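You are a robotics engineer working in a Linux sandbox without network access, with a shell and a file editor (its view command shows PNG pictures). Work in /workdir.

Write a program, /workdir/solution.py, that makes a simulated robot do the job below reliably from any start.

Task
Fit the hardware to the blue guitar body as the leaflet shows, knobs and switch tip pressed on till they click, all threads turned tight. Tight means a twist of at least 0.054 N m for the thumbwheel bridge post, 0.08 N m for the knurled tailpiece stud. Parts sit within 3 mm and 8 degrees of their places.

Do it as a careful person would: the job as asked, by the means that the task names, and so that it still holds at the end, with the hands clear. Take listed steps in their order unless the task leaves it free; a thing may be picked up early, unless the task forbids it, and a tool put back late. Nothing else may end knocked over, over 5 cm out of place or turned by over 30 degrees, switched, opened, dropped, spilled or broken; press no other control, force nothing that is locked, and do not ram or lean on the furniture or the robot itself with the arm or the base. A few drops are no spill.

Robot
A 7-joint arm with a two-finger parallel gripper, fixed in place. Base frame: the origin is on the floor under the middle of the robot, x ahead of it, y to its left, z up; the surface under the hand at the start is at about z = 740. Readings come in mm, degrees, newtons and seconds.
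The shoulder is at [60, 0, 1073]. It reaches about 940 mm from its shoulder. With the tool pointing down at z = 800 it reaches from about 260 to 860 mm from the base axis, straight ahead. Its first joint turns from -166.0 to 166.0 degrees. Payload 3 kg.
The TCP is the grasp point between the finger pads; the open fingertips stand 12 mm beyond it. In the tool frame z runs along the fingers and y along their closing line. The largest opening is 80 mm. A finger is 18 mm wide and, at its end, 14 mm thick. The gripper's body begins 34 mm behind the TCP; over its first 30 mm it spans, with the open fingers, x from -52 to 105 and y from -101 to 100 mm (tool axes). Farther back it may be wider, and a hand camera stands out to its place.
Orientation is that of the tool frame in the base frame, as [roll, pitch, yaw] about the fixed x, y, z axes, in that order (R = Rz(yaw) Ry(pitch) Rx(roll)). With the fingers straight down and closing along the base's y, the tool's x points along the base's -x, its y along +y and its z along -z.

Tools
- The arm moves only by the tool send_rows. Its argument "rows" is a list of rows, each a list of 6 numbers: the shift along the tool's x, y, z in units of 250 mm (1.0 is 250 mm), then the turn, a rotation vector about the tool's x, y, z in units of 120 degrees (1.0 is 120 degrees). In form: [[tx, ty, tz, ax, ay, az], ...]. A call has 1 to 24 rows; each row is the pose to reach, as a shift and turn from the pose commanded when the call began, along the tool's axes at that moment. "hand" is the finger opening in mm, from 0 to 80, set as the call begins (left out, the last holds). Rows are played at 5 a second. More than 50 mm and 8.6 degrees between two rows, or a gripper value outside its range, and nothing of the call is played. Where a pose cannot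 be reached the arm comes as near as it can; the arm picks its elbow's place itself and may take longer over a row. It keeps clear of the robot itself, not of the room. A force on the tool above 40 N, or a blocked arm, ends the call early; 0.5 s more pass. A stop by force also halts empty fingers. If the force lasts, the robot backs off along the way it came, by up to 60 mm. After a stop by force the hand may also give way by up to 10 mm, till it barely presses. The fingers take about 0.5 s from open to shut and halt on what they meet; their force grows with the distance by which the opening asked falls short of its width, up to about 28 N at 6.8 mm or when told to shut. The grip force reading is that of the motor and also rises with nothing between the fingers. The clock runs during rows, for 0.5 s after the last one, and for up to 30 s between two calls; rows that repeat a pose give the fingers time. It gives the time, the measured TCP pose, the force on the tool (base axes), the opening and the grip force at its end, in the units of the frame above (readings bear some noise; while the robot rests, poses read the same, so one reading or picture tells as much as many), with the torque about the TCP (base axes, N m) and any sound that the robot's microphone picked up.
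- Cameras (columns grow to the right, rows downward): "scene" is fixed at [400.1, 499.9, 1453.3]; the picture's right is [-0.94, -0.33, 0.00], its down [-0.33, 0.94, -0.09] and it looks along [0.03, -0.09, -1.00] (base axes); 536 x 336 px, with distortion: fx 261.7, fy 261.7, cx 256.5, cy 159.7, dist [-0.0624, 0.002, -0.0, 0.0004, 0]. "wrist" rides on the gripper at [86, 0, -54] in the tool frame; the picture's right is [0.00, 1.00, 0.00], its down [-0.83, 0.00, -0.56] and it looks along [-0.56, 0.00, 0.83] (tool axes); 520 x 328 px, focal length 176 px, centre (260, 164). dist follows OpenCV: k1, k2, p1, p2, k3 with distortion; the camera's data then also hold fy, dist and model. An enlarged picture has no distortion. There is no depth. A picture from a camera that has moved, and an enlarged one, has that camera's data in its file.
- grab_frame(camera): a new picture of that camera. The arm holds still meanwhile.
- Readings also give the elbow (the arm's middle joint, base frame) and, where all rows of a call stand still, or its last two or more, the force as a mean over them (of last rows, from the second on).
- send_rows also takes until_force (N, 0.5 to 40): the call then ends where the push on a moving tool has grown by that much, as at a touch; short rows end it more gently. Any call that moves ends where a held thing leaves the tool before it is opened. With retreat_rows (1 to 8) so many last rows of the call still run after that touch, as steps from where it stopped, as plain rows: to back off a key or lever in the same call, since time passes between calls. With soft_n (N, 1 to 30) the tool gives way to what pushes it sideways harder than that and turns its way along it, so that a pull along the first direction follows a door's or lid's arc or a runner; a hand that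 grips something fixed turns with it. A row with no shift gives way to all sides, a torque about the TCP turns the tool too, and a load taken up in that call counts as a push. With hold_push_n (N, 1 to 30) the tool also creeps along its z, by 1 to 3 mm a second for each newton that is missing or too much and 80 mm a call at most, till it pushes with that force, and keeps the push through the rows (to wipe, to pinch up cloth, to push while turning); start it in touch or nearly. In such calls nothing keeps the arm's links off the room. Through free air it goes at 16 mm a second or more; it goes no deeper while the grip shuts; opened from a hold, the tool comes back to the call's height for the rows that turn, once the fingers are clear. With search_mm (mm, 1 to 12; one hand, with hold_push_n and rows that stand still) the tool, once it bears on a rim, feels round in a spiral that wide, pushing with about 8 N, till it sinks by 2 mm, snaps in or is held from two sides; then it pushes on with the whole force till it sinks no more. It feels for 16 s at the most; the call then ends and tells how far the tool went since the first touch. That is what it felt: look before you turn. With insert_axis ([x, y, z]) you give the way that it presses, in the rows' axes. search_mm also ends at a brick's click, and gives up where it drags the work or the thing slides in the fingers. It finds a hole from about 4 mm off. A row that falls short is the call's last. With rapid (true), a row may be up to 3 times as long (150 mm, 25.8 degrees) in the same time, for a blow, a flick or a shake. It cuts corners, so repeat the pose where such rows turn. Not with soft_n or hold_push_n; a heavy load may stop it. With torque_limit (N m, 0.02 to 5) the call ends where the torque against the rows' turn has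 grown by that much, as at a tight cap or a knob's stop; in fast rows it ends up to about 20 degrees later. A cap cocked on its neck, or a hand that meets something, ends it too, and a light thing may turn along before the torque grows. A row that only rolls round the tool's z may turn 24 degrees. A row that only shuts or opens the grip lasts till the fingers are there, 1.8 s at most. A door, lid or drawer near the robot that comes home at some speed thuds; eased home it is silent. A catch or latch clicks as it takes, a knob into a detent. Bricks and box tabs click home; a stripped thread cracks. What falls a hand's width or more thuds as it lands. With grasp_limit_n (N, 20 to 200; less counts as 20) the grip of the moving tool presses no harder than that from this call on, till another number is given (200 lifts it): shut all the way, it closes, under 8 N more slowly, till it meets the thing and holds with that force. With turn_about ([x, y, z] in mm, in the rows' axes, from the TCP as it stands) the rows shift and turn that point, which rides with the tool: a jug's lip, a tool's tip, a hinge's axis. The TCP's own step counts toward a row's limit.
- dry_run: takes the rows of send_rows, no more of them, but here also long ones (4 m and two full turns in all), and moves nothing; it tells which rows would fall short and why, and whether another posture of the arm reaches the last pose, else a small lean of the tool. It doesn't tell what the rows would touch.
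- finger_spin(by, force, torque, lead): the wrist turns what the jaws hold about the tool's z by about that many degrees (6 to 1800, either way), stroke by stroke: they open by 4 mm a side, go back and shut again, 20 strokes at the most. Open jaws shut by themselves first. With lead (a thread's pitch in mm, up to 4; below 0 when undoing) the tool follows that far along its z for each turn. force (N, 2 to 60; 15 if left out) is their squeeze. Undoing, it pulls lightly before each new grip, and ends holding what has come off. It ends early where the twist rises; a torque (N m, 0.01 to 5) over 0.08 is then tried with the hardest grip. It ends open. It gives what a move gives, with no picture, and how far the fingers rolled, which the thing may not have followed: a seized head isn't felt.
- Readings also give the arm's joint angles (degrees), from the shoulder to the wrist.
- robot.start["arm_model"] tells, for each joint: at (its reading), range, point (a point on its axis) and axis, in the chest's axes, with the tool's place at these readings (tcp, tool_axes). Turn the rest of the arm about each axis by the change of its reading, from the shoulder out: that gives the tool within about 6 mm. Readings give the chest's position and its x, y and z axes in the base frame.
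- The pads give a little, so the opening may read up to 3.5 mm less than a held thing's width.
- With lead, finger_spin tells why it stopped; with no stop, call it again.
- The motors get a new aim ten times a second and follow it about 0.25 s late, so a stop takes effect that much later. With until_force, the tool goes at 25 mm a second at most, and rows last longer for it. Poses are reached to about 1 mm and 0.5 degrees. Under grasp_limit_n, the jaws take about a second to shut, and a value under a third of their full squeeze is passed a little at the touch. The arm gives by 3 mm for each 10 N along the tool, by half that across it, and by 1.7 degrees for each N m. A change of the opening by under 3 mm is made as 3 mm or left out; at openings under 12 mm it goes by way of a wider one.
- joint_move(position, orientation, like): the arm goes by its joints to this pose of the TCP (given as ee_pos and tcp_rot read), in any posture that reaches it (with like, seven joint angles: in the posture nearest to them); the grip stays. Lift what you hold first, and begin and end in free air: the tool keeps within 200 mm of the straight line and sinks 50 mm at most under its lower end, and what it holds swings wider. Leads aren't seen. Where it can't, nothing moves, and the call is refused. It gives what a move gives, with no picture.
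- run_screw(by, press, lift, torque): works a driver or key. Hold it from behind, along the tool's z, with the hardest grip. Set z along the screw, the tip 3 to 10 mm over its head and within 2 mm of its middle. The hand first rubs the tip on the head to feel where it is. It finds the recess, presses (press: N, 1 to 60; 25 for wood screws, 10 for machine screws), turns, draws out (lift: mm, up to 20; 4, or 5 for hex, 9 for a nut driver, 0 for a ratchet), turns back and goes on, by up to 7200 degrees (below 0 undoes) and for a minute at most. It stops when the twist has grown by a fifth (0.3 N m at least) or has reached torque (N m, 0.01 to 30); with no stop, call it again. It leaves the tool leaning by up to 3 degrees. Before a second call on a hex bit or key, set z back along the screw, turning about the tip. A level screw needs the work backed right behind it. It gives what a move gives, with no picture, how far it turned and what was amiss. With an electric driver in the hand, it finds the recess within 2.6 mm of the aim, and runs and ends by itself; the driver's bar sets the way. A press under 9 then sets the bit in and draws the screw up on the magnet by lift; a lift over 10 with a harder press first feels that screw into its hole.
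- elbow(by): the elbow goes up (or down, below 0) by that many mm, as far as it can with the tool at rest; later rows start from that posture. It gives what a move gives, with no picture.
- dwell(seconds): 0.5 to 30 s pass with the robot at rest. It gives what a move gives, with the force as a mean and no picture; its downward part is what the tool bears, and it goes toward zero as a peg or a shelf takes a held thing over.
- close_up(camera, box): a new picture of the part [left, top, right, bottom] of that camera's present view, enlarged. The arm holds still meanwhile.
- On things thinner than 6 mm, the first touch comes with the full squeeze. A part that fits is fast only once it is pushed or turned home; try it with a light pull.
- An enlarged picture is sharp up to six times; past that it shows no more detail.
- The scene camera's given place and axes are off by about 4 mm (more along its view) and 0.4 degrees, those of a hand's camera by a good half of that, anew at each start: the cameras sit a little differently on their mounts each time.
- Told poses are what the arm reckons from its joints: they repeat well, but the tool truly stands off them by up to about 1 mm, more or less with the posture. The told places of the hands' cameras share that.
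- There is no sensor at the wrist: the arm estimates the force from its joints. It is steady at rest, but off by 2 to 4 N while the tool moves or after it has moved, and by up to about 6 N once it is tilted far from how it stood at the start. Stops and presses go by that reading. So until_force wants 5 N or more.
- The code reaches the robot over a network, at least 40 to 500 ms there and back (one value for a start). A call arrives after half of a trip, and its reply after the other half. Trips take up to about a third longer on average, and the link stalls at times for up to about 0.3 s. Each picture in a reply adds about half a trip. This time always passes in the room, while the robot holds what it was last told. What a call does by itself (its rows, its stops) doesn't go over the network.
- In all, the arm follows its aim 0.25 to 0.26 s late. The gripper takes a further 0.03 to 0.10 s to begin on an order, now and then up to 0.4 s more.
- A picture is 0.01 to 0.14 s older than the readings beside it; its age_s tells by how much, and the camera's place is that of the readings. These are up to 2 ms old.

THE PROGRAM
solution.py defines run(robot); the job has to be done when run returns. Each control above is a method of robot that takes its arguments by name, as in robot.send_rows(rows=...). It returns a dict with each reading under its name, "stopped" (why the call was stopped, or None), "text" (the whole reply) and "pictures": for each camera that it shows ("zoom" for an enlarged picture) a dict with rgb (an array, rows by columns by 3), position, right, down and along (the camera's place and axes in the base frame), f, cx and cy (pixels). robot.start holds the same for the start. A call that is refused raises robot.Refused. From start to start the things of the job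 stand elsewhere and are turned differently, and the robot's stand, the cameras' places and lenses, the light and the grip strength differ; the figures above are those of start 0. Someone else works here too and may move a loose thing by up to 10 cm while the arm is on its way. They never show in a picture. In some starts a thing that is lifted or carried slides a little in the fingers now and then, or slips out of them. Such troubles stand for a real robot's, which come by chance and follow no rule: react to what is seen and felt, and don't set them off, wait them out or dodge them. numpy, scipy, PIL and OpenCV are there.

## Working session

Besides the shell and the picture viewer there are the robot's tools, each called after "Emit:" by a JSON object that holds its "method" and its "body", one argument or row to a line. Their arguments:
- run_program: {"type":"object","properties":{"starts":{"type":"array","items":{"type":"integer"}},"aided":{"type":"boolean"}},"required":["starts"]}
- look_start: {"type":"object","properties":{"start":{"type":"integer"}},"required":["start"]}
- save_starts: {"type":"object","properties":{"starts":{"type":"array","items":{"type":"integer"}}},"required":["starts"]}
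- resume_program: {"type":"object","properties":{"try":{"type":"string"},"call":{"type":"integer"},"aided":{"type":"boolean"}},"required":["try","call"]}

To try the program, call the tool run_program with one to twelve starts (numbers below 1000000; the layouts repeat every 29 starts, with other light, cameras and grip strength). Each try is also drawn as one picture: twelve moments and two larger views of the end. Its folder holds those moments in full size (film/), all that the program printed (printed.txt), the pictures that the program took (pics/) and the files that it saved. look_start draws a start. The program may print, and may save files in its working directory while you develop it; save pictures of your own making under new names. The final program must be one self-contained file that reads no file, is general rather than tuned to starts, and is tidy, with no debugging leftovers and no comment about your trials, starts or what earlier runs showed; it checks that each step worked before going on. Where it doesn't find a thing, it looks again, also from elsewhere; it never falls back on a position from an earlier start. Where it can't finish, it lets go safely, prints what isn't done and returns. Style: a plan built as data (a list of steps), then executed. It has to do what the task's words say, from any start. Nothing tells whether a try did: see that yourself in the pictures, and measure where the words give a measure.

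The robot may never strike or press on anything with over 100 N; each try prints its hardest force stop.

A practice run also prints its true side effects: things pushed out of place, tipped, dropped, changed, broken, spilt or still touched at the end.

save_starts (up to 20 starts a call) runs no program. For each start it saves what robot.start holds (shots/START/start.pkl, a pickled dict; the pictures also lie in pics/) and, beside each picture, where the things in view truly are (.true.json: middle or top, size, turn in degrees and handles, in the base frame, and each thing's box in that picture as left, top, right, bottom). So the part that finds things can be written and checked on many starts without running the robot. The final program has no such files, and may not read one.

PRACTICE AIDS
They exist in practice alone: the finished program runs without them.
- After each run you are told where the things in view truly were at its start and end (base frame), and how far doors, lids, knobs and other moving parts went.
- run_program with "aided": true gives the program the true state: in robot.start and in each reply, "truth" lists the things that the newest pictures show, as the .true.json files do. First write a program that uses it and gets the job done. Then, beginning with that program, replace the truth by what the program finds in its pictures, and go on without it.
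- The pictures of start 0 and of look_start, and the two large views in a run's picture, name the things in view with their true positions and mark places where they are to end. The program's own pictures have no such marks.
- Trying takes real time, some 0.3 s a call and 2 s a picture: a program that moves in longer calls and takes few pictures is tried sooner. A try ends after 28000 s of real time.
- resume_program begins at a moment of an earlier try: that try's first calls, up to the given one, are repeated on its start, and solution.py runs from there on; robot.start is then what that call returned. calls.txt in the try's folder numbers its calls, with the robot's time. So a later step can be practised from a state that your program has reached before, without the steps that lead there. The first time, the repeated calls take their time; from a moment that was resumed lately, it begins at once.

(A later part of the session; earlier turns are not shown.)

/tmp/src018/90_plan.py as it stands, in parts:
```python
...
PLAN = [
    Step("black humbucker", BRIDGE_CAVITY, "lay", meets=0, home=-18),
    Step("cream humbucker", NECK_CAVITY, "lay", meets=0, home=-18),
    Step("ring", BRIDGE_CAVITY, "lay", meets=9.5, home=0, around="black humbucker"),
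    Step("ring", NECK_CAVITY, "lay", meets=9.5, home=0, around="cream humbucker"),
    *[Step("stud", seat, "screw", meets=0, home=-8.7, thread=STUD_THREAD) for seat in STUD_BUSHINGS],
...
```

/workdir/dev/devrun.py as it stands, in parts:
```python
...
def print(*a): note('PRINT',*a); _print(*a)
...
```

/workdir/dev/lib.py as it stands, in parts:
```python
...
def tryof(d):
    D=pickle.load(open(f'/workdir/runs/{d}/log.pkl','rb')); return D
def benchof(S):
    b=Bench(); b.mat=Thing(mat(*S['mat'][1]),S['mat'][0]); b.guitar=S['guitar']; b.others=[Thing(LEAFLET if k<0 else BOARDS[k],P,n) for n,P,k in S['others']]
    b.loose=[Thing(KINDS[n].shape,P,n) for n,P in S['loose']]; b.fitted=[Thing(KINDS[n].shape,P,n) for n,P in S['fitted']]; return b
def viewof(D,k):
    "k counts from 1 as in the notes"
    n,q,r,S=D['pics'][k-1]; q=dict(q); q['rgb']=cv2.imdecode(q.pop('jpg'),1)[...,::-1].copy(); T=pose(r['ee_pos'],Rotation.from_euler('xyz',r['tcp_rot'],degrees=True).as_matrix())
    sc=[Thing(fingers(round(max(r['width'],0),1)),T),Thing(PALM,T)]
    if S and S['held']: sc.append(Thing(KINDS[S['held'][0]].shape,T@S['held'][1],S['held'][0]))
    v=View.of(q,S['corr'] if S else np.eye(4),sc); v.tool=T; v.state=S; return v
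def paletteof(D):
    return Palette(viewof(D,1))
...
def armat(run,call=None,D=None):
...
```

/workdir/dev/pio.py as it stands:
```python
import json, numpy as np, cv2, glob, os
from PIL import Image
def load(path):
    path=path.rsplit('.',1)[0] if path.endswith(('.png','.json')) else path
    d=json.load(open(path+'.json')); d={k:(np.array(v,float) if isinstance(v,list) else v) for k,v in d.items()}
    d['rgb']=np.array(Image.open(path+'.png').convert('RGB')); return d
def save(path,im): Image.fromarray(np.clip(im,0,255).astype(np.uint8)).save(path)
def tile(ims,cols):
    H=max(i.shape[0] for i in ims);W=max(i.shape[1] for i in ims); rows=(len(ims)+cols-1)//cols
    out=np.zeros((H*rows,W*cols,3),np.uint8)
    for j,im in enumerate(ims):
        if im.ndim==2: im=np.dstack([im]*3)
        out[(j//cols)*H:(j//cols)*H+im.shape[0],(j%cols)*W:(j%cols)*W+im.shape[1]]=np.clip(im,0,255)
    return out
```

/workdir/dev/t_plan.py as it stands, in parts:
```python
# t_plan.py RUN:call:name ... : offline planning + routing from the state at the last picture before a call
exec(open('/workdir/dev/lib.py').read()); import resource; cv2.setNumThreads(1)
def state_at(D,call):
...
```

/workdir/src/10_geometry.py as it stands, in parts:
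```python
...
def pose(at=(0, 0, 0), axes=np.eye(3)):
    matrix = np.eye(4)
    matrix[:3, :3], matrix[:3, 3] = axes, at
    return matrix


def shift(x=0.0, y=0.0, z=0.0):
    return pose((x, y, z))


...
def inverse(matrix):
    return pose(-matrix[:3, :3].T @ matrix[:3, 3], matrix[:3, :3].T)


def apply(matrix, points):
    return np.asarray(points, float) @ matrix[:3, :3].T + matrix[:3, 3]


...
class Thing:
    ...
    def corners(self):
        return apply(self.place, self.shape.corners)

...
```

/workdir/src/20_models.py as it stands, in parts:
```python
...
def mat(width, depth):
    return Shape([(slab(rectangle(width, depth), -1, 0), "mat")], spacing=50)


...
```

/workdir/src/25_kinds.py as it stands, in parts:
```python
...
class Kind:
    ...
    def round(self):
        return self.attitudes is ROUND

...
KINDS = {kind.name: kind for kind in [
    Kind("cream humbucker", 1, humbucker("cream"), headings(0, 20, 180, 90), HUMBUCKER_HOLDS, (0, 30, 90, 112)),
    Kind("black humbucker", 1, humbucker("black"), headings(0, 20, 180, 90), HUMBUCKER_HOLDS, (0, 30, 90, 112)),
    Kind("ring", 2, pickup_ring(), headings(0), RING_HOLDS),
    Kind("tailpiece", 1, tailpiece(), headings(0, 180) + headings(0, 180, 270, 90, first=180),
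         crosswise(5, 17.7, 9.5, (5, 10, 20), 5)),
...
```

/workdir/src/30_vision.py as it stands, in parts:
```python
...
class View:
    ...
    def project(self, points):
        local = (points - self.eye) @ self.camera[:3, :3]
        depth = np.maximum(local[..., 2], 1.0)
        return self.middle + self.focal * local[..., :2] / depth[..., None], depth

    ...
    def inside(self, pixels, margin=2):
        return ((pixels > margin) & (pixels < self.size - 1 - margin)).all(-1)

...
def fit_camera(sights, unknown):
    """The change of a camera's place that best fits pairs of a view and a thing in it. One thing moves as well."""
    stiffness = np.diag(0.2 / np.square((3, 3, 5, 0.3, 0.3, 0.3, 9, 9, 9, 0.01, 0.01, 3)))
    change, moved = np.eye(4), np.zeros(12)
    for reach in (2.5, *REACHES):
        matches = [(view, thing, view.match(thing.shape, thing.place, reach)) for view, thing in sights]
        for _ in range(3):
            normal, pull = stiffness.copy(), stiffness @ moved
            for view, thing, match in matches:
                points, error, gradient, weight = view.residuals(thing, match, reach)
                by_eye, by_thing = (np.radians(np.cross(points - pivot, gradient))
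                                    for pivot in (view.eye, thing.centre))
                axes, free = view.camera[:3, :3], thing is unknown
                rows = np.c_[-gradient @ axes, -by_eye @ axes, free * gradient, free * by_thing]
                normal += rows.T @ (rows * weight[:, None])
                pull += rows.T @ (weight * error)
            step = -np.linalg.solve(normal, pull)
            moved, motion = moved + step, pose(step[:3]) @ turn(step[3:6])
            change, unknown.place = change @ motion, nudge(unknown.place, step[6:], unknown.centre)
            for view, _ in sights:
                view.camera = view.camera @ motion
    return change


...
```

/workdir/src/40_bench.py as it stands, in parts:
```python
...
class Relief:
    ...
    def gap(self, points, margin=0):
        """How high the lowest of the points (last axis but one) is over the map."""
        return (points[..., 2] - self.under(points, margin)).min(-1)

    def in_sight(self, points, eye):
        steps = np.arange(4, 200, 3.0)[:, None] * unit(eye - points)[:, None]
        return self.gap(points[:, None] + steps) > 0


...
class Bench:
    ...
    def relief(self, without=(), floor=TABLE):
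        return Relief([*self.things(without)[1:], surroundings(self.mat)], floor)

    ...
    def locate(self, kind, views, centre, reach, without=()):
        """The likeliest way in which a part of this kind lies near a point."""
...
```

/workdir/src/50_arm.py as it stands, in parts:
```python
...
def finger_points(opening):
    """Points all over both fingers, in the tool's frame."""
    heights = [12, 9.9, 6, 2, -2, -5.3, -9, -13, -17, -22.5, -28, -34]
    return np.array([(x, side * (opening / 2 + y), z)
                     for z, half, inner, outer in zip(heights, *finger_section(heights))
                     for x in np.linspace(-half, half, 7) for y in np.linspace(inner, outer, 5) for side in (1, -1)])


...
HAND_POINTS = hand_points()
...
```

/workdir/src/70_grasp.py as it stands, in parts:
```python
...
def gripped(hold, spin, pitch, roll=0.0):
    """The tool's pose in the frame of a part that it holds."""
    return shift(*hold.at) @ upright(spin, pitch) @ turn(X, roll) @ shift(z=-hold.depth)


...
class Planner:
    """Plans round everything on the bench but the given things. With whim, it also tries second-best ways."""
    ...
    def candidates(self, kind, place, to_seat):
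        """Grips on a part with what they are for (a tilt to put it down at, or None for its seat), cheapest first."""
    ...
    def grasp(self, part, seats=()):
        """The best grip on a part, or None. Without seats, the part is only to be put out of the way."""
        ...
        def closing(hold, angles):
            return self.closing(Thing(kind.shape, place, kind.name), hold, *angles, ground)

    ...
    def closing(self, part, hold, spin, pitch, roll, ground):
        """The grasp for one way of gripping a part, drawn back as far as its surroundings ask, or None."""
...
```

Emit:
{"method": "run_program", "body": {
  "starts": [20,21,23,24,26,27]
}}

```text
start 20: the program ran to its end; ended at 259 s after 170 calls; force stops 0; side effects: none; picture: runs/021_start20/film.png
truly, at the start (base frame, mm): blue guitar body middle [537.0, 343.0, 771.0], turned -45.0 degrees; cream humbucker middle [697.0, 94.0, 763.0], turned 166.0 degrees; pickup ring middle [791.0, 153.0, 752.0], turned -43.0 degrees; black humbucker middle [780.0, -9.0, 763.0], turned -135.0 degrees; pickup ring middle [843.0, 104.0, 752.0], turned -43.0 degrees; guitar bridge middle [423.0, 617.0, 754.0], turned 168.0 degrees; gold tailpiece middle [313.0, 617.0, 763.0], turned -45.0 degrees; switch washer middle [665.0, 13.0, 758.0], turned -43.0 degrees; thumbwheel bridge post middle [235.0, 568.0, 761.0], turned -45.0 degrees; knurled tailpiece stud middle [325.0, 563.0, 761.0], turned 133.0 degrees; thumbwheel bridge post middle [178.0, 561.0, 752.0], turned 153.0 degrees; knurled tailpiece stud middle [324.0, 430.0, 748.0], turned 75.0 degrees; gold volume knob middle [339.0, 523.0, 756.0], turned 127.0 degrees; black tone knob middle [230.0, 391.0, 752.0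], turned 128.0 degrees; gold volume knob middle [308.0, 695.0, 751.0], turned 5.0 degrees; black tone knob middle [296.0, 470.0, 756.0], turned 2.0 degrees
truly, at the end (base frame, mm): blue guitar body middle [537.0, 343.0, 771.0], turned -45.0 degrees; cream humbucker middle [697.0, 94.0, 763.0], turned 166.0 degrees; pickup ring middle [791.0, 153.0, 752.0], turned -43.0 degrees; black humbucker middle [780.0, -9.0, 763.0], turned -135.0 degrees; pickup ring middle [843.0, 104.0, 752.0], turned -43.0 degrees; guitar bridge middle [423.0, 617.0, 754.0], turned 168.0 degrees; gold tailpiece middle [313.0, 617.0, 763.0], turned -45.0 degrees; switch washer middle [665.0, 13.0, 758.0], turned -43.0 degrees; thumbwheel bridge post middle [235.0, 568.0, 761.0], turned -45.0 degrees; knurled tailpiece stud middle [325.0, 563.0, 761.0], turned 133.0 degrees; thumbwheel bridge post middle [178.0, 561.0, 752.0], turned 153.0 degrees; knurled tailpiece stud middle [324.0, 430.0, 748.0], turned 75.0 degrees; gold volume knob middle [339.0, 523.0, 756.0], turned 127.0 degrees; black tone knob middle [230.0, 391.0, 752.0], turned 128.0 degrees; gold volume knob middle [308.0, 695.0, 751.0], turned 5.0 degrees; black tone knob middle [296.0, 470.0, 756.0], turned 2.0 degrees

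start 21: the program ran to its end; ended at 143 s after 76 calls; force stops 0; side effects: none; picture: runs/021_start21/film.png
truly, at the start (base frame, mm): blue guitar body middle [573.0, -51.0, 771.0], turned -92.0 degrees; cream humbucker middle [404.0, -427.0, 763.0], turned 177.0 degrees; pickup ring middle [618.0, -349.0, 752.0], turned -90.0 degrees; black humbucker middle [516.0, -403.0, 763.0], turned 110.0 degrees; pickup ring middle [639.0, -447.0, 752.0], turned 32.0 degrees; guitar bridge middle [553.0, 253.0, 763.0], turned 55.0 degrees; gold tailpiece middle [575.0, 352.0, 755.0], turned -65.0 degrees; switch washer middle [430.0, -355.0, 758.0], turned -90.0 degrees; thumbwheel bridge post middle [689.0, 372.0, 752.0], turned 108.0 degrees; knurled tailpiece stud middle [399.0, 332.0, 761.0], turned 51.0 degrees; thumbwheel bridge post middle [430.0, 371.0, 752.0], turned 63.0 degrees; knurled tailpiece stud middle [449.0, 307.0, 761.0], turned 9.0 degrees; gold volume knob middle [481.0, 370.0, 751.0], turned -35.0 degrees; black tone knob middle [414.0, 251.0, 756.0], turned -89.0 degrees; gold volume knob middle [410.0, 207.0, 756.0], turned 131.0 degrees; black tone knob middle [461.0, 252.0, 756.0], turned -89.0 degrees
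truly, at the end (base frame, mm): blue guitar body middle [573.0, -51.0, 771.0], turned -92.0 degrees; cream humbucker middle [404.0, -427.0, 763.0], turned 177.0 degrees; pickup ring middle [618.0, -349.0, 752.0], turned -90.0 degrees; black humbucker middle [516.0, -403.0, 763.0], turned 110.0 degrees; pickup ring middle [639.0, -447.0, 752.0], turned 32.0 degrees; guitar bridge middle [553.0, 253.0, 763.0], turned 55.0 degrees; gold tailpiece middle [575.0, 352.0, 755.0], turned -65.0 degrees; switch washer middle [430.0, -355.0, 758.0], turned -90.0 degrees; thumbwheel bridge post middle [689.0, 372.0, 752.0], turned 108.0 degrees; knurled tailpiece stud middle [399.0, 332.0, 761.0], turned 51.0 degrees; thumbwheel bridge post middle [430.0, 371.0, 752.0], turned 63.0 degrees; knurled tailpiece stud middle [449.0, 307.0, 761.0], turned 9.0 degrees; gold volume knob middle [481.0, 370.0, 751.0], turned -35.0 degrees; black tone knob middle [414.0, 251.0, 756.0], turned -89.0 degrees; gold volume knob middle [410.0, 207.0, 756.0], turned 131.0 degrees; black tone knob middle [461.0, 252.0, 756.0], turned -89.0 degrees

start 23: the program ran to its end; ended at 147 s after 96 calls; force stops 0; side effects: none; picture: runs/021_start23/film.png
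truly, at the start (base frame, mm): blue guitar body middle [541.0, -102.0, 771.0], turned -89.0 degrees; cream humbucker middle [503.0, -399.0, 763.0], turned -90.0 degrees; pickup ring middle [629.0, -389.0, 752.0], turned 171.0 degrees; black humbucker middle [522.0, -522.0, 760.0], turned 75.0 degrees; pickup ring middle [646.0, -517.0, 751.0], turned 44.0 degrees; guitar bridge middle [653.0, 177.0, 755.0], turned -25.0 degrees; gold tailpiece middle [684.0, 316.0, 750.0], turned -103.0 degrees; switch washer middle [430.0, -405.0, 758.0], turned -90.0 degrees; thumbwheel bridge post middle [641.0, 255.0, 761.0], turned 161.0 degrees; knurled tailpiece stud middle [418.0, 161.0, 761.0], turned -67.0 degrees; thumbwheel bridge post middle [434.0, 222.0, 761.0], turned 3.0 degrees; knurled tailpiece stud middle [492.0, 298.0, 761.0], turned 87.0 degrees; gold volume knob middle [573.0, 233.0, 756.0], turned 47.0 degrees; black tone knob middle [440.0, 322.0, 747.0], turned -32.0 degrees; gold volume knob middle [572.0, 325.0, 752.0], turned -1.0 degrees; black tone knob middle [476.0, 175.0, 756.0], turned 70.0 degrees
truly, at the end (base frame, mm): blue guitar body middle [541.0, -102.0, 771.0], turned -89.0 degrees; cream humbucker middle [503.0, -399.0, 763.0], turned -90.0 degrees; pickup ring middle [629.0, -389.0, 752.0], turned 171.0 degrees; black humbucker middle [522.0, -522.0, 760.0], turned 75.0 degrees; pickup ring middle [646.0, -517.0, 751.0], turned 44.0 degrees; guitar bridge middle [653.0, 177.0, 755.0], turned -25.0 degrees; gold tailpiece middle [684.0, 316.0, 750.0], turned -103.0 degrees; switch washer middle [430.0, -405.0, 758.0], turned -90.0 degrees; thumbwheel bridge post middle [641.0, 255.0, 761.0], turned 161.0 degrees; knurled tailpiece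 stud middle [418.0, 161.0, 761.0], turned -67.0 degrees; thumbwheel bridge post middle [434.0, 222.0, 761.0], turned 3.0 degrees; knurled tailpiece stud middle [492.0, 298.0, 761.0], turned 87.0 degrees; gold volume knob middle [573.0, 233.0, 756.0], turned 47.0 degrees; black tone knob middle [440.0, 322.0, 747.0], turned -32.0 degrees; gold volume knob middle [572.0, 325.0, 752.0], turned -1.0 degrees; black tone knob middle [476.0, 175.0, 756.0], turned 70.0 degrees

start 24: the program ran to its end; ended at 166 s after 97 calls; force stops 0; side effects: none; picture: runs/021_start24/film.png
truly, at the start (base frame, mm): blue guitar body middle [533.0, 376.0, 771.0], turned -46.0 degrees; cream humbucker middle [712.0, 169.0, 763.0], turned -43.0 degrees; pickup ring middle [790.0, 226.0, 752.0], turned -45.0 degrees; black humbucker middle [735.0, 38.0, 763.0], turned -152.0 degrees; pickup ring middle [876.0, 182.0, 753.0], turned -14.0 degrees; guitar bridge middle [435.0, 638.0, 747.0], turned 145.0 degrees; gold tailpiece middle [290.0, 614.0, 761.0], turned 165.0 degrees; switch washer middle [661.0, 88.0, 758.0], turned -45.0 degrees; thumbwheel bridge post middle [319.0, 529.0, 752.0], turned -130.0 degrees; knurled tailpiece stud middle [260.0, 510.0, 761.0], turned 28.0 degrees; thumbwheel bridge post middle [392.0, 676.0, 761.0], turned -163.0 degrees; knurled tailpiece stud middle [164.0, 601.0, 761.0], turned 144.0 degrees; gold volume knob middle [215.0, 556.0, 756.0], turned 83.0 degrees; black tone knob middle [126.0, 562.0, 751.0], turned 156.0 degrees; gold volume knob middle [212.0, 619.0, 756.0], turned 132.0 degrees; black tone knob middle [292.0, 740.0, 753.0], turned -142.0 degrees
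truly, at the end (base frame, mm): blue guitar body middle [533.0, 376.0, 771.0], turned -46.0 degrees; cream humbucker middle [712.0, 169.0, 763.0], turned -43.0 degrees; pickup ring middle [790.0, 226.0, 752.0], turned -45.0 degrees; black humbucker middle [735.0, 38.0, 763.0], turned -152.0 degrees; pickup ring middle [876.0, 182.0, 753.0], turned -14.0 degrees; guitar bridge middle [435.0, 638.0, 747.0], turned 145.0 degrees; gold tailpiece middle [290.0, 614.0, 761.0], turned 165.0 degrees; switch washer middle [661.0, 88.0, 758.0], turned -45.0 degrees; thumbwheel bridge post middle [319.0, 529.0, 752.0], turned -130.0 degrees; knurled tailpiece stud middle [260.0, 510.0, 761.0], turned 28.0 degrees; thumbwheel bridge post middle [392.0, 676.0, 761.0], turned -163.0 degrees; knurled tailpiece stud middle [164.0, 601.0, 761.0], turned 144.0 degrees; gold volume knob middle [215.0, 556.0, 756.0], turned 83.0 degrees; black tone knob middle [126.0, 562.0, 751.0], turned 156.0 degrees; gold volume knob middle [212.0, 619.0, 756.0], turned 132.0 degrees; black tone knob middle [292.0, 740.0, 753.0], turned -142.0 degrees

start 26: the program ran to its end; ended at 155 s after 89 calls; force stops 0; side effects: none; picture: runs/021_start26/film.png
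truly, at the start (base frame, mm): blue guitar body middle [530.0, 352.0, 771.0], turned -45.0 degrees; cream humbucker middle [709.0, 144.0, 763.0], turned -45.0 degrees; pickup ring middle [790.0, 226.0, 752.0], turned -45.0 degrees; black humbucker middle [759.0, 93.0, 763.0], turned -45.0 degrees; pickup ring middle [844.0, 145.0, 752.0], turned -164.0 degrees; guitar bridge middle [424.0, 684.0, 755.0], turned -20.0 degrees; gold tailpiece middle [358.0, 776.0, 749.0], turned -144.0 degrees; switch washer middle [661.0, 88.0, 758.0], turned -45.0 degrees; thumbwheel bridge post middle [208.0, 671.0, 748.0], turned -135.0 degrees; knurled tailpiece stud middle [238.0, 450.0, 752.0], turned 73.0 degrees; thumbwheel bridge post middle [338.0, 617.0, 761.0], turned 94.0 degrees; knurled tailpiece stud middle [213.0, 475.0, 752.0], turned -58.0 degrees; gold volume knob middle [170.0, 626.0, 751.0], turned 60.0 degrees; black tone knob middle [307.0, 761.0, 752.0], turned -151.0 degrees; gold volume knob middle [157.0, 576.0, 756.0], turned 129.0 degrees; black tone knob middle [253.0, 488.0, 756.0], turned 140.0 degrees
truly, at the end (base frame, mm): blue guitar body middle [530.0, 352.0, 771.0], turned -45.0 degrees; cream humbucker middle [709.0, 144.0, 763.0], turned -45.0 degrees; pickup ring middle [790.0, 226.0, 752.0], turned -45.0 degrees; black humbucker middle [759.0, 93.0, 763.0], turned -45.0 degrees; pickup ring middle [844.0, 145.0, 752.0], turned -164.0 degrees; guitar bridge middle [424.0, 684.0, 755.0], turned -20.0 degrees; gold tailpiece middle [358.0, 776.0, 749.0], turned -144.0 degrees; switch washer middle [661.0, 88.0, 758.0], turned -45.0 degrees; thumbwheel bridge post middle [208.0, 671.0, 748.0], turned -135.0 degrees; knurled tailpiece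 stud middle [238.0, 450.0, 752.0], turned 73.0 degrees; thumbwheel bridge post middle [338.0, 617.0, 761.0], turned 94.0 degrees; knurled tailpiece stud middle [213.0, 475.0, 752.0], turned -58.0 degrees; gold volume knob middle [170.0, 626.0, 751.0], turned 60.0 degrees; black tone knob middle [307.0, 761.0, 752.0], turned -151.0 degrees; gold volume knob middle [157.0, 576.0, 756.0], turned 129.0 degrees; black tone knob middle [253.0, 488.0, 756.0], turned 140.0 degrees

start 27: the program ran to its end; ended at 138 s after 77 calls; force stops 0; side effects: none; picture: runs/021_start27/film.png
truly, at the start (base frame, mm): blue guitar body middle [482.0, 359.0, 771.0], turned -43.0 degrees; cream humbucker middle [637.0, 76.0, 763.0], turned -43.0 degrees; pickup ring middle [727.0, 186.0, 752.0], turned 169.0 degrees; black humbucker middle [674.0, 10.0, 763.0], turned 51.0 degrees; pickup ring middle [762.0, 62.0, 752.0], turned 129.0 degrees; guitar bridge middle [325.0, 627.0, 755.0], turned 133.0 degrees; gold tailpiece middle [242.0, 617.0, 763.0], turned -45.0 degrees; switch washer middle [592.0, 19.0, 758.0], turned -43.0 degrees; thumbwheel bridge post middle [205.0, 636.0, 761.0], turned -12.0 degrees; knurled tailpiece stud middle [65.0, 551.0, 752.0], turned 33.0 degrees; thumbwheel bridge post middle [133.0, 584.0, 752.0], turned 129.0 degrees; knurled tailpiece stud middle [59.0, 495.0, 752.0], turned -27.0 degrees; gold volume knob middle [137.0, 523.0, 756.0], turned 51.0 degrees; black tone knob middle [180.0, 421.0, 756.0], turned -94.0 degrees; gold volume knob middle [271.0, 530.0, 756.0], turned -1.0 degrees; black tone knob middle [187.0, 477.0, 756.0], turned -45.0 degrees
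truly, at the end (base frame, mm): blue guitar body middle [482.0, 359.0, 771.0], turned -43.0 degrees; cream humbucker middle [637.0, 76.0, 763.0], turned -43.0 degrees; pickup ring middle [727.0, 186.0, 752.0], turned 169.0 degrees; black humbucker middle [674.0, 10.0, 763.0], turned 51.0 degrees; pickup ring middle [762.0, 62.0, 752.0], turned 129.0 degrees; guitar bridge middle [325.0, 627.0, 755.0], turned 133.0 degrees; gold tailpiece middle [242.0, 617.0, 763.0], turned -45.0 degrees; switch washer middle [592.0, 19.0, 758.0], turned -43.0 degrees; thumbwheel bridge post middle [205.0, 636.0, 761.0], turned -12.0 degrees; knurled tailpiece stud middle [65.0, 551.0, 752.0], turned 33.0 degrees; thumbwheel bridge post middle [133.0, 584.0, 752.0], turned 129.0 degrees; knurled tailpiece stud middle [59.0, 495.0, 752.0], turned -27.0 degrees; gold volume knob middle [137.0, 523.0, 756.0], turned 51.0 degrees; black tone knob middle [180.0, 421.0, 756.0], turned -94.0 degrees; gold volume knob middle [271.0, 530.0, 756.0], turned -1.0 degrees; black tone knob middle [187.0, 477.0, 756.0], turned -45.0 degrees
```

```bash
cd /workdir; for s in 20 21 23 24 26 27; do echo == $s; grep -E "missing|odd|CRASH" runs/021_start$s/notes.txt | cut -c1-170; done; grep -E "inspect|found (stud|post)" runs/021_start20/notes.txt | cut -c1-120; cat > /tmp/ov.py <<'EOF'
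import cv2,glob,numpy as np
ims=[]
for r in ('021_start20','021_start21','021_start23','021_start27','018_start4','018_start7','018_start12','017_start15','016_start3'):
    f=sorted(glob.glob(f'/workdir/runs/{r}/pics/*_zoom.png'))[0]; im=cv2.resize(cv2.imread(f),(520,328)); cv2.putText(im,r,(4,14),0,.5,(0,255,255),1); ims.append(im)
cv2.imwrite('/tmp/o.png',np.vstack([np.hstack(ims[k:k+3]) for k in (0,3,6)]))
EOF
python /tmp/ov.py
```

```text
== 20
#168 p44 t250 missing (stud)
== 21
#74 p20 t111 missing ()
== 23
#87 p22 t137 missing ()
#94 p24 t143 odd tailpiece [683.5 316.1 749.7] [-0.18 0.97 0.12 -0.81 -0.22 0.55 0.56 0 0.83]
== 24
#81 p20 t113 missing ()
#95 p24 t161 odd bridge [435.1 639.1 748] [0.03 0.57 0.82 -0.02 0.82 -0.57 -1 0 0.04]
== 26
#73 p20 t102 missing ()
#87 p24 t150 odd tailpiece [358.1 776.5 748.8] [0 -0.6 0.8 -0.01 0.8 0.6 -1 -0.01 -0.01]
== 27
#75 p20 t106 missing ()
#81 p20 t111 found post [177 561 752] 0 1.83
#81 p20 t111 found post [235 568 761] 0 1.44
#81 p20 t111 found stud [325 563 761] 3 1.2
```

View /tmp/o.png

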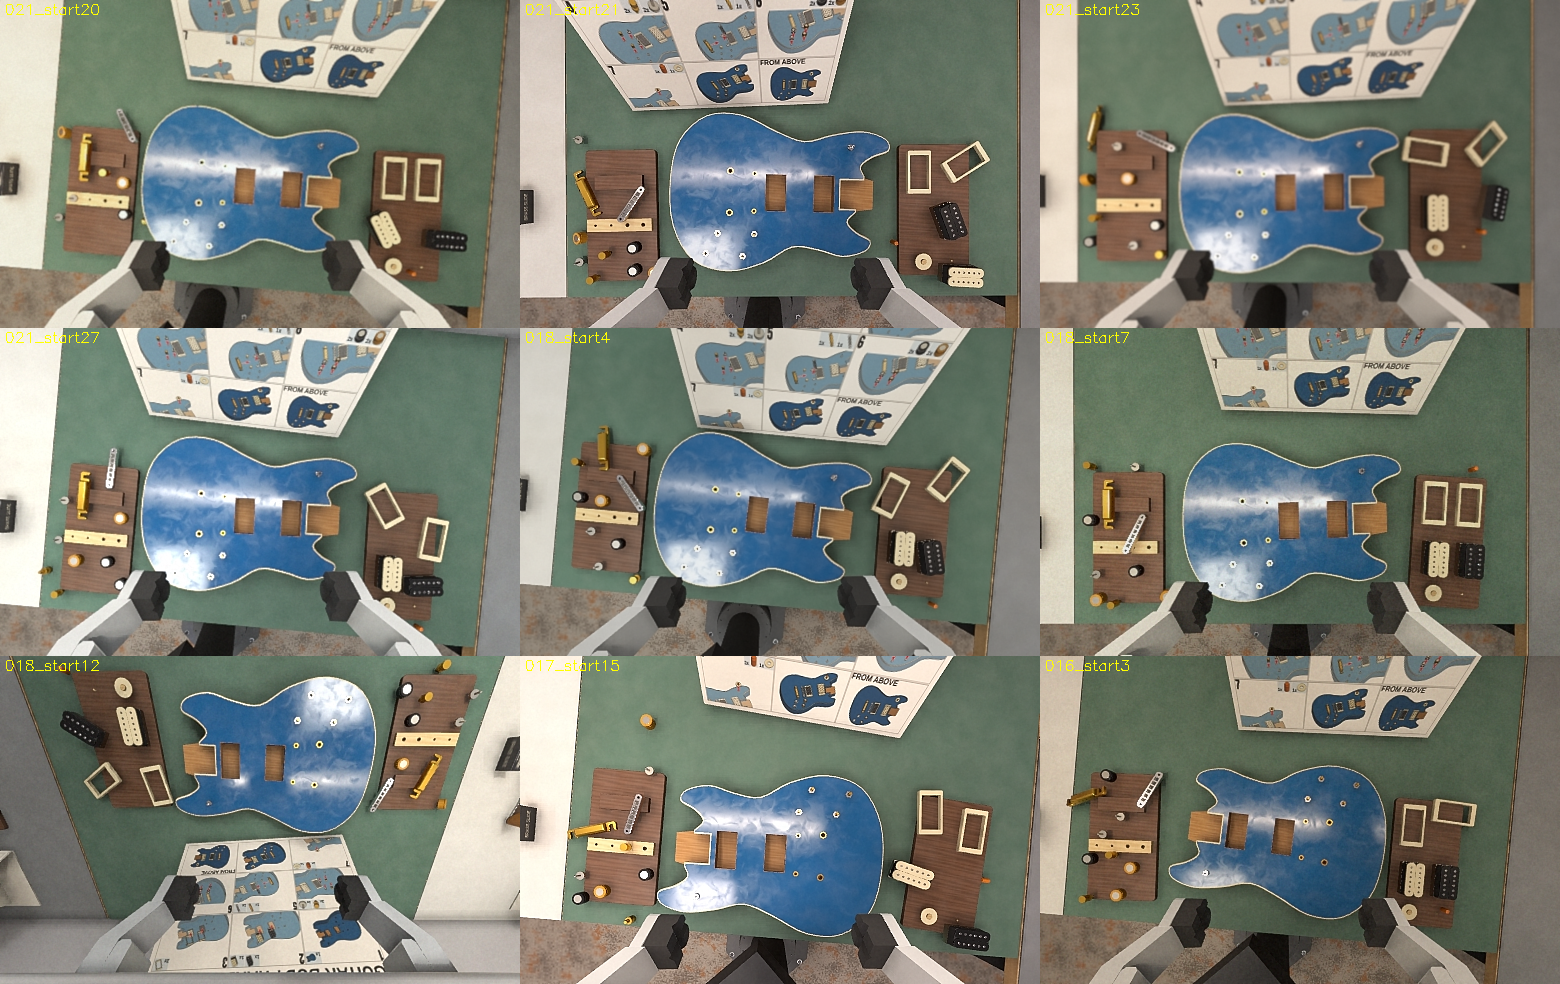

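```bash
cd /workdir && cat > /tmp/d1.py <<'EOF'
exec(open('/workdir/dev/t_plan.py').read().split("if __name__")[0])
run='021_start23'; D=tryof(run); b=benchof(D['pics'][-1][3]); arm=armat(run,94,D)
p=[p for p in b.loose if p.name=='tailpiece'][0]; step=PLAN[9]
seats=np.array([b.guitar@shift(*step.seat,step.home)])
g=Planner(arm,b,[p]).grasp(p,seats); print('23',g.cost,g.opening,g.tool[2,:3].round(2),g.tool[:3,3].round(1),(inverse(p.place)@g.tool).round(2)[:3],g.grounded,g.parking)
run='021_start21'; D=tryof(run); b=benchof(D['pics'][-1][3]); arm=armat(run,74,D)
b.loose=[p for p in b.loose if p.name in('washer','tip')]; p=[p for p in b.loose if p.name=='washer'][0]; p.place=pose((644,-283,740)); step=PLAN[14]
P=Planner(arm,b,[p]); print(apply(inverse(b.guitar),p.centre).round())
k=KINDS['washer']; h=k.holds[0]; n=0
for cost,hold,ang,tilt in P.candidates(k,p.place,True):
    if tilt is None and ang[2]==0:
        tool=p.place@gripped(hold,*ang); g=P.closing(p,hold,*ang,0)
        if ang[1] in(0,15,30) and ang[0]%30==0: print(np.round(ang),'hand %.1f'%P.relief.gap(apply(tool,HAND_POINTS),5),'fing %.1f'%P.relief.gap(apply(tool,finger_points(39)),1),g and (round(g.cost,1),g.opening))
EOF
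OMP_NUM_THREADS=1 python /tmp/d1.py
```

```text
23 0.9483038014559838 31.7 [ 0.    0.07 -1.  ] [703.  311.6 755.4] [[ 0.    0.87 -0.5   3.29]
 [ 1.   -0.    0.   20.  ]
 [ 0.   -0.5  -0.87 10.68]] False Station(place=array([[ 2.58819045e-01,  9.65925826e-01,  0.00000000e+00,
         7.66601047e+02],
       [-9.65925826e-01,  2.58819045e-01,  0.00000000e+00,
         1.59821214e+02],
       [ 0.00000000e+00,  0.00000000e+00,  1.00000000e+00,
         7.40000000e+02],
       [ 0.00000000e+00,  0.00000000e+00,  0.00000000e+00,
         1.00000000e+00]]), joints=array([ 1.28250979e+01,  6.09052513e+01,  1.67869537e-04,  7.11741491e+01,
        4.07912091e-03,  4.79142353e+01, -1.82182431e+02]), cost=np.float64(1.6393388964905127))
[230.  74. -43.]
[0. 0. 0.] hand -17.2 fing -45.3 None
[30.  0.  0.] hand 0.7 fing -10.6 None
[60.  0.  0.] hand -5.2 fing -1.5 None
[90.  0.  0.] hand -5.2 fing -1.5 None
[120.   0.   0.] hand -7.9 fing -45.3 None
[150.   0.   0.] hand -17.2 fing -45.3 None
[180.   0.   0.] hand -17.2 fing -45.3 None
[210.   0.   0.] hand 0.7 fing -10.6 None
[270.   0.   0.] hand 0.7 fing -1.5 None
[300.   0.   0.] hand 0.7 fing -45.3 None
[330.   0.   0.] hand -17.2 fing -45.3 None
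[240.   0.   0.] hand 0.7 fing -1.5 None
[210.  15.   0.] hand -9.3 fing -12.1 None
[30. 15.  0.] hand 0.4 fing -12.1 None
[150.  15.   0.] hand -4.4 fing -46.8 None
[120.  15.   0.] hand 2.9 fing -45.8 None
[300.  15.   0.] hand -20.6 fing -46.8 None
[60. 15.  0.] hand 7.8 fing -3.1 None
[330.  15.   0.] hand -24.1 fing -46.8 None
[ 0. 15.  0.] hand -10.1 fing -44.2 None
[90. 15.  0.] hand 5.3 fing -3.0 None
[180.  15.   0.] hand -22.3 fing -46.8 None
[270.  15.   0.] hand -9.3 fing -34.0 None
[240.  15.   0.] hand -9.3 fing -3.0 None
[210.  30.   0.] hand -24.2 fing -24.9 None
[30. 30.  0.] hand -5.7 fing -13.4 None
[150.  30.   0.] hand -7.5 fing -48.1 None
[ 0. 30.  0.] hand -16.9 fing -42.9 None
[60. 30.  0.] hand 13.0 fing -6.0 None
[90. 30.  0.] hand 13.0 fing -4.3 None
[120.  30.   0.] hand 6.6 fing -47.1 None
[180.  30.   0.] hand -25.4 fing -47.6 None
[270.  30.   0.] hand -21.7 fing -37.3 None
[300.  30.   0.] hand -38.7 fing -48.1 None
[330.  30.   0.] hand -29.4 fing -48.1 None
[240.  30.   0.] hand -21.7 fing -4.3 None
```

```bash
cd /workdir && cat > /tmp/d2.py <<'EOF'
exec(open('/workdir/dev/lib.py').read())
run='021_start20'; D=tryof(run); S=D['pics'][-1][3]; b=benchof(S); b.palette=paletteof(D); P=np.array([324,430,748.])
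print('guitar frame',apply(inverse(b.guitar),P).round(),'mat frame',apply(inverse(b.mat.place),P).round(), b.mat.shape.corners.max(0))
V=[(k,viewof(D,k)) for k in range(1,len(D['pics'])+1)]
V=[(k,v) for k,v in V if v.inside(v.project(P)[0],10) and k>10]
ims=[]
rel=b.relief()
for k,v in V:
    px,d=v.project(P); sc=v.focal/d; h=int(45*sc); im=cv2.resize(cv2.getRectSubPix(v.rgb,(2*h,2*h),tuple(map(float,px))),(200,200),interpolation=cv2.INTER_CUBIC)
    cv2.putText(im,f'{k} {apply(inverse(b.mat.place),v.eye).round()[:2]}',(2,12),0,.4,(255,255,0),1); ims.append(im)
    s=b.locate(KINDS['stud'],[v],P,(8,8,10)); print(k,'in sight',rel.in_sight(P[None],v.eye),s and np.round([s.area,s.edges,s.merit],2))
cv2.imwrite('/tmp/o.png',np.hstack(ims[:8])[...,::-1])
EOF
OMP_NUM_THREADS=1 python /tmp/d2.py
```

```text
guitar frame [-212.  -90.  -35.] mat frame [-261. -206.    8.] [483.19288875 335.63744259   0.        ]
13 in sight [ True] None
14 in sight [ True] [0.14 0.37 0.34]
15 in sight [ True] [0.36 0.52 0.66]
24 in sight [ True] [0.11 0.38 0.03]
25 in sight [ True] [0.11 0.35 0.29]
26 in sight [ True] [0.2  0.4  0.51]
28 in sight [False] None
29 in sight [False] None
```

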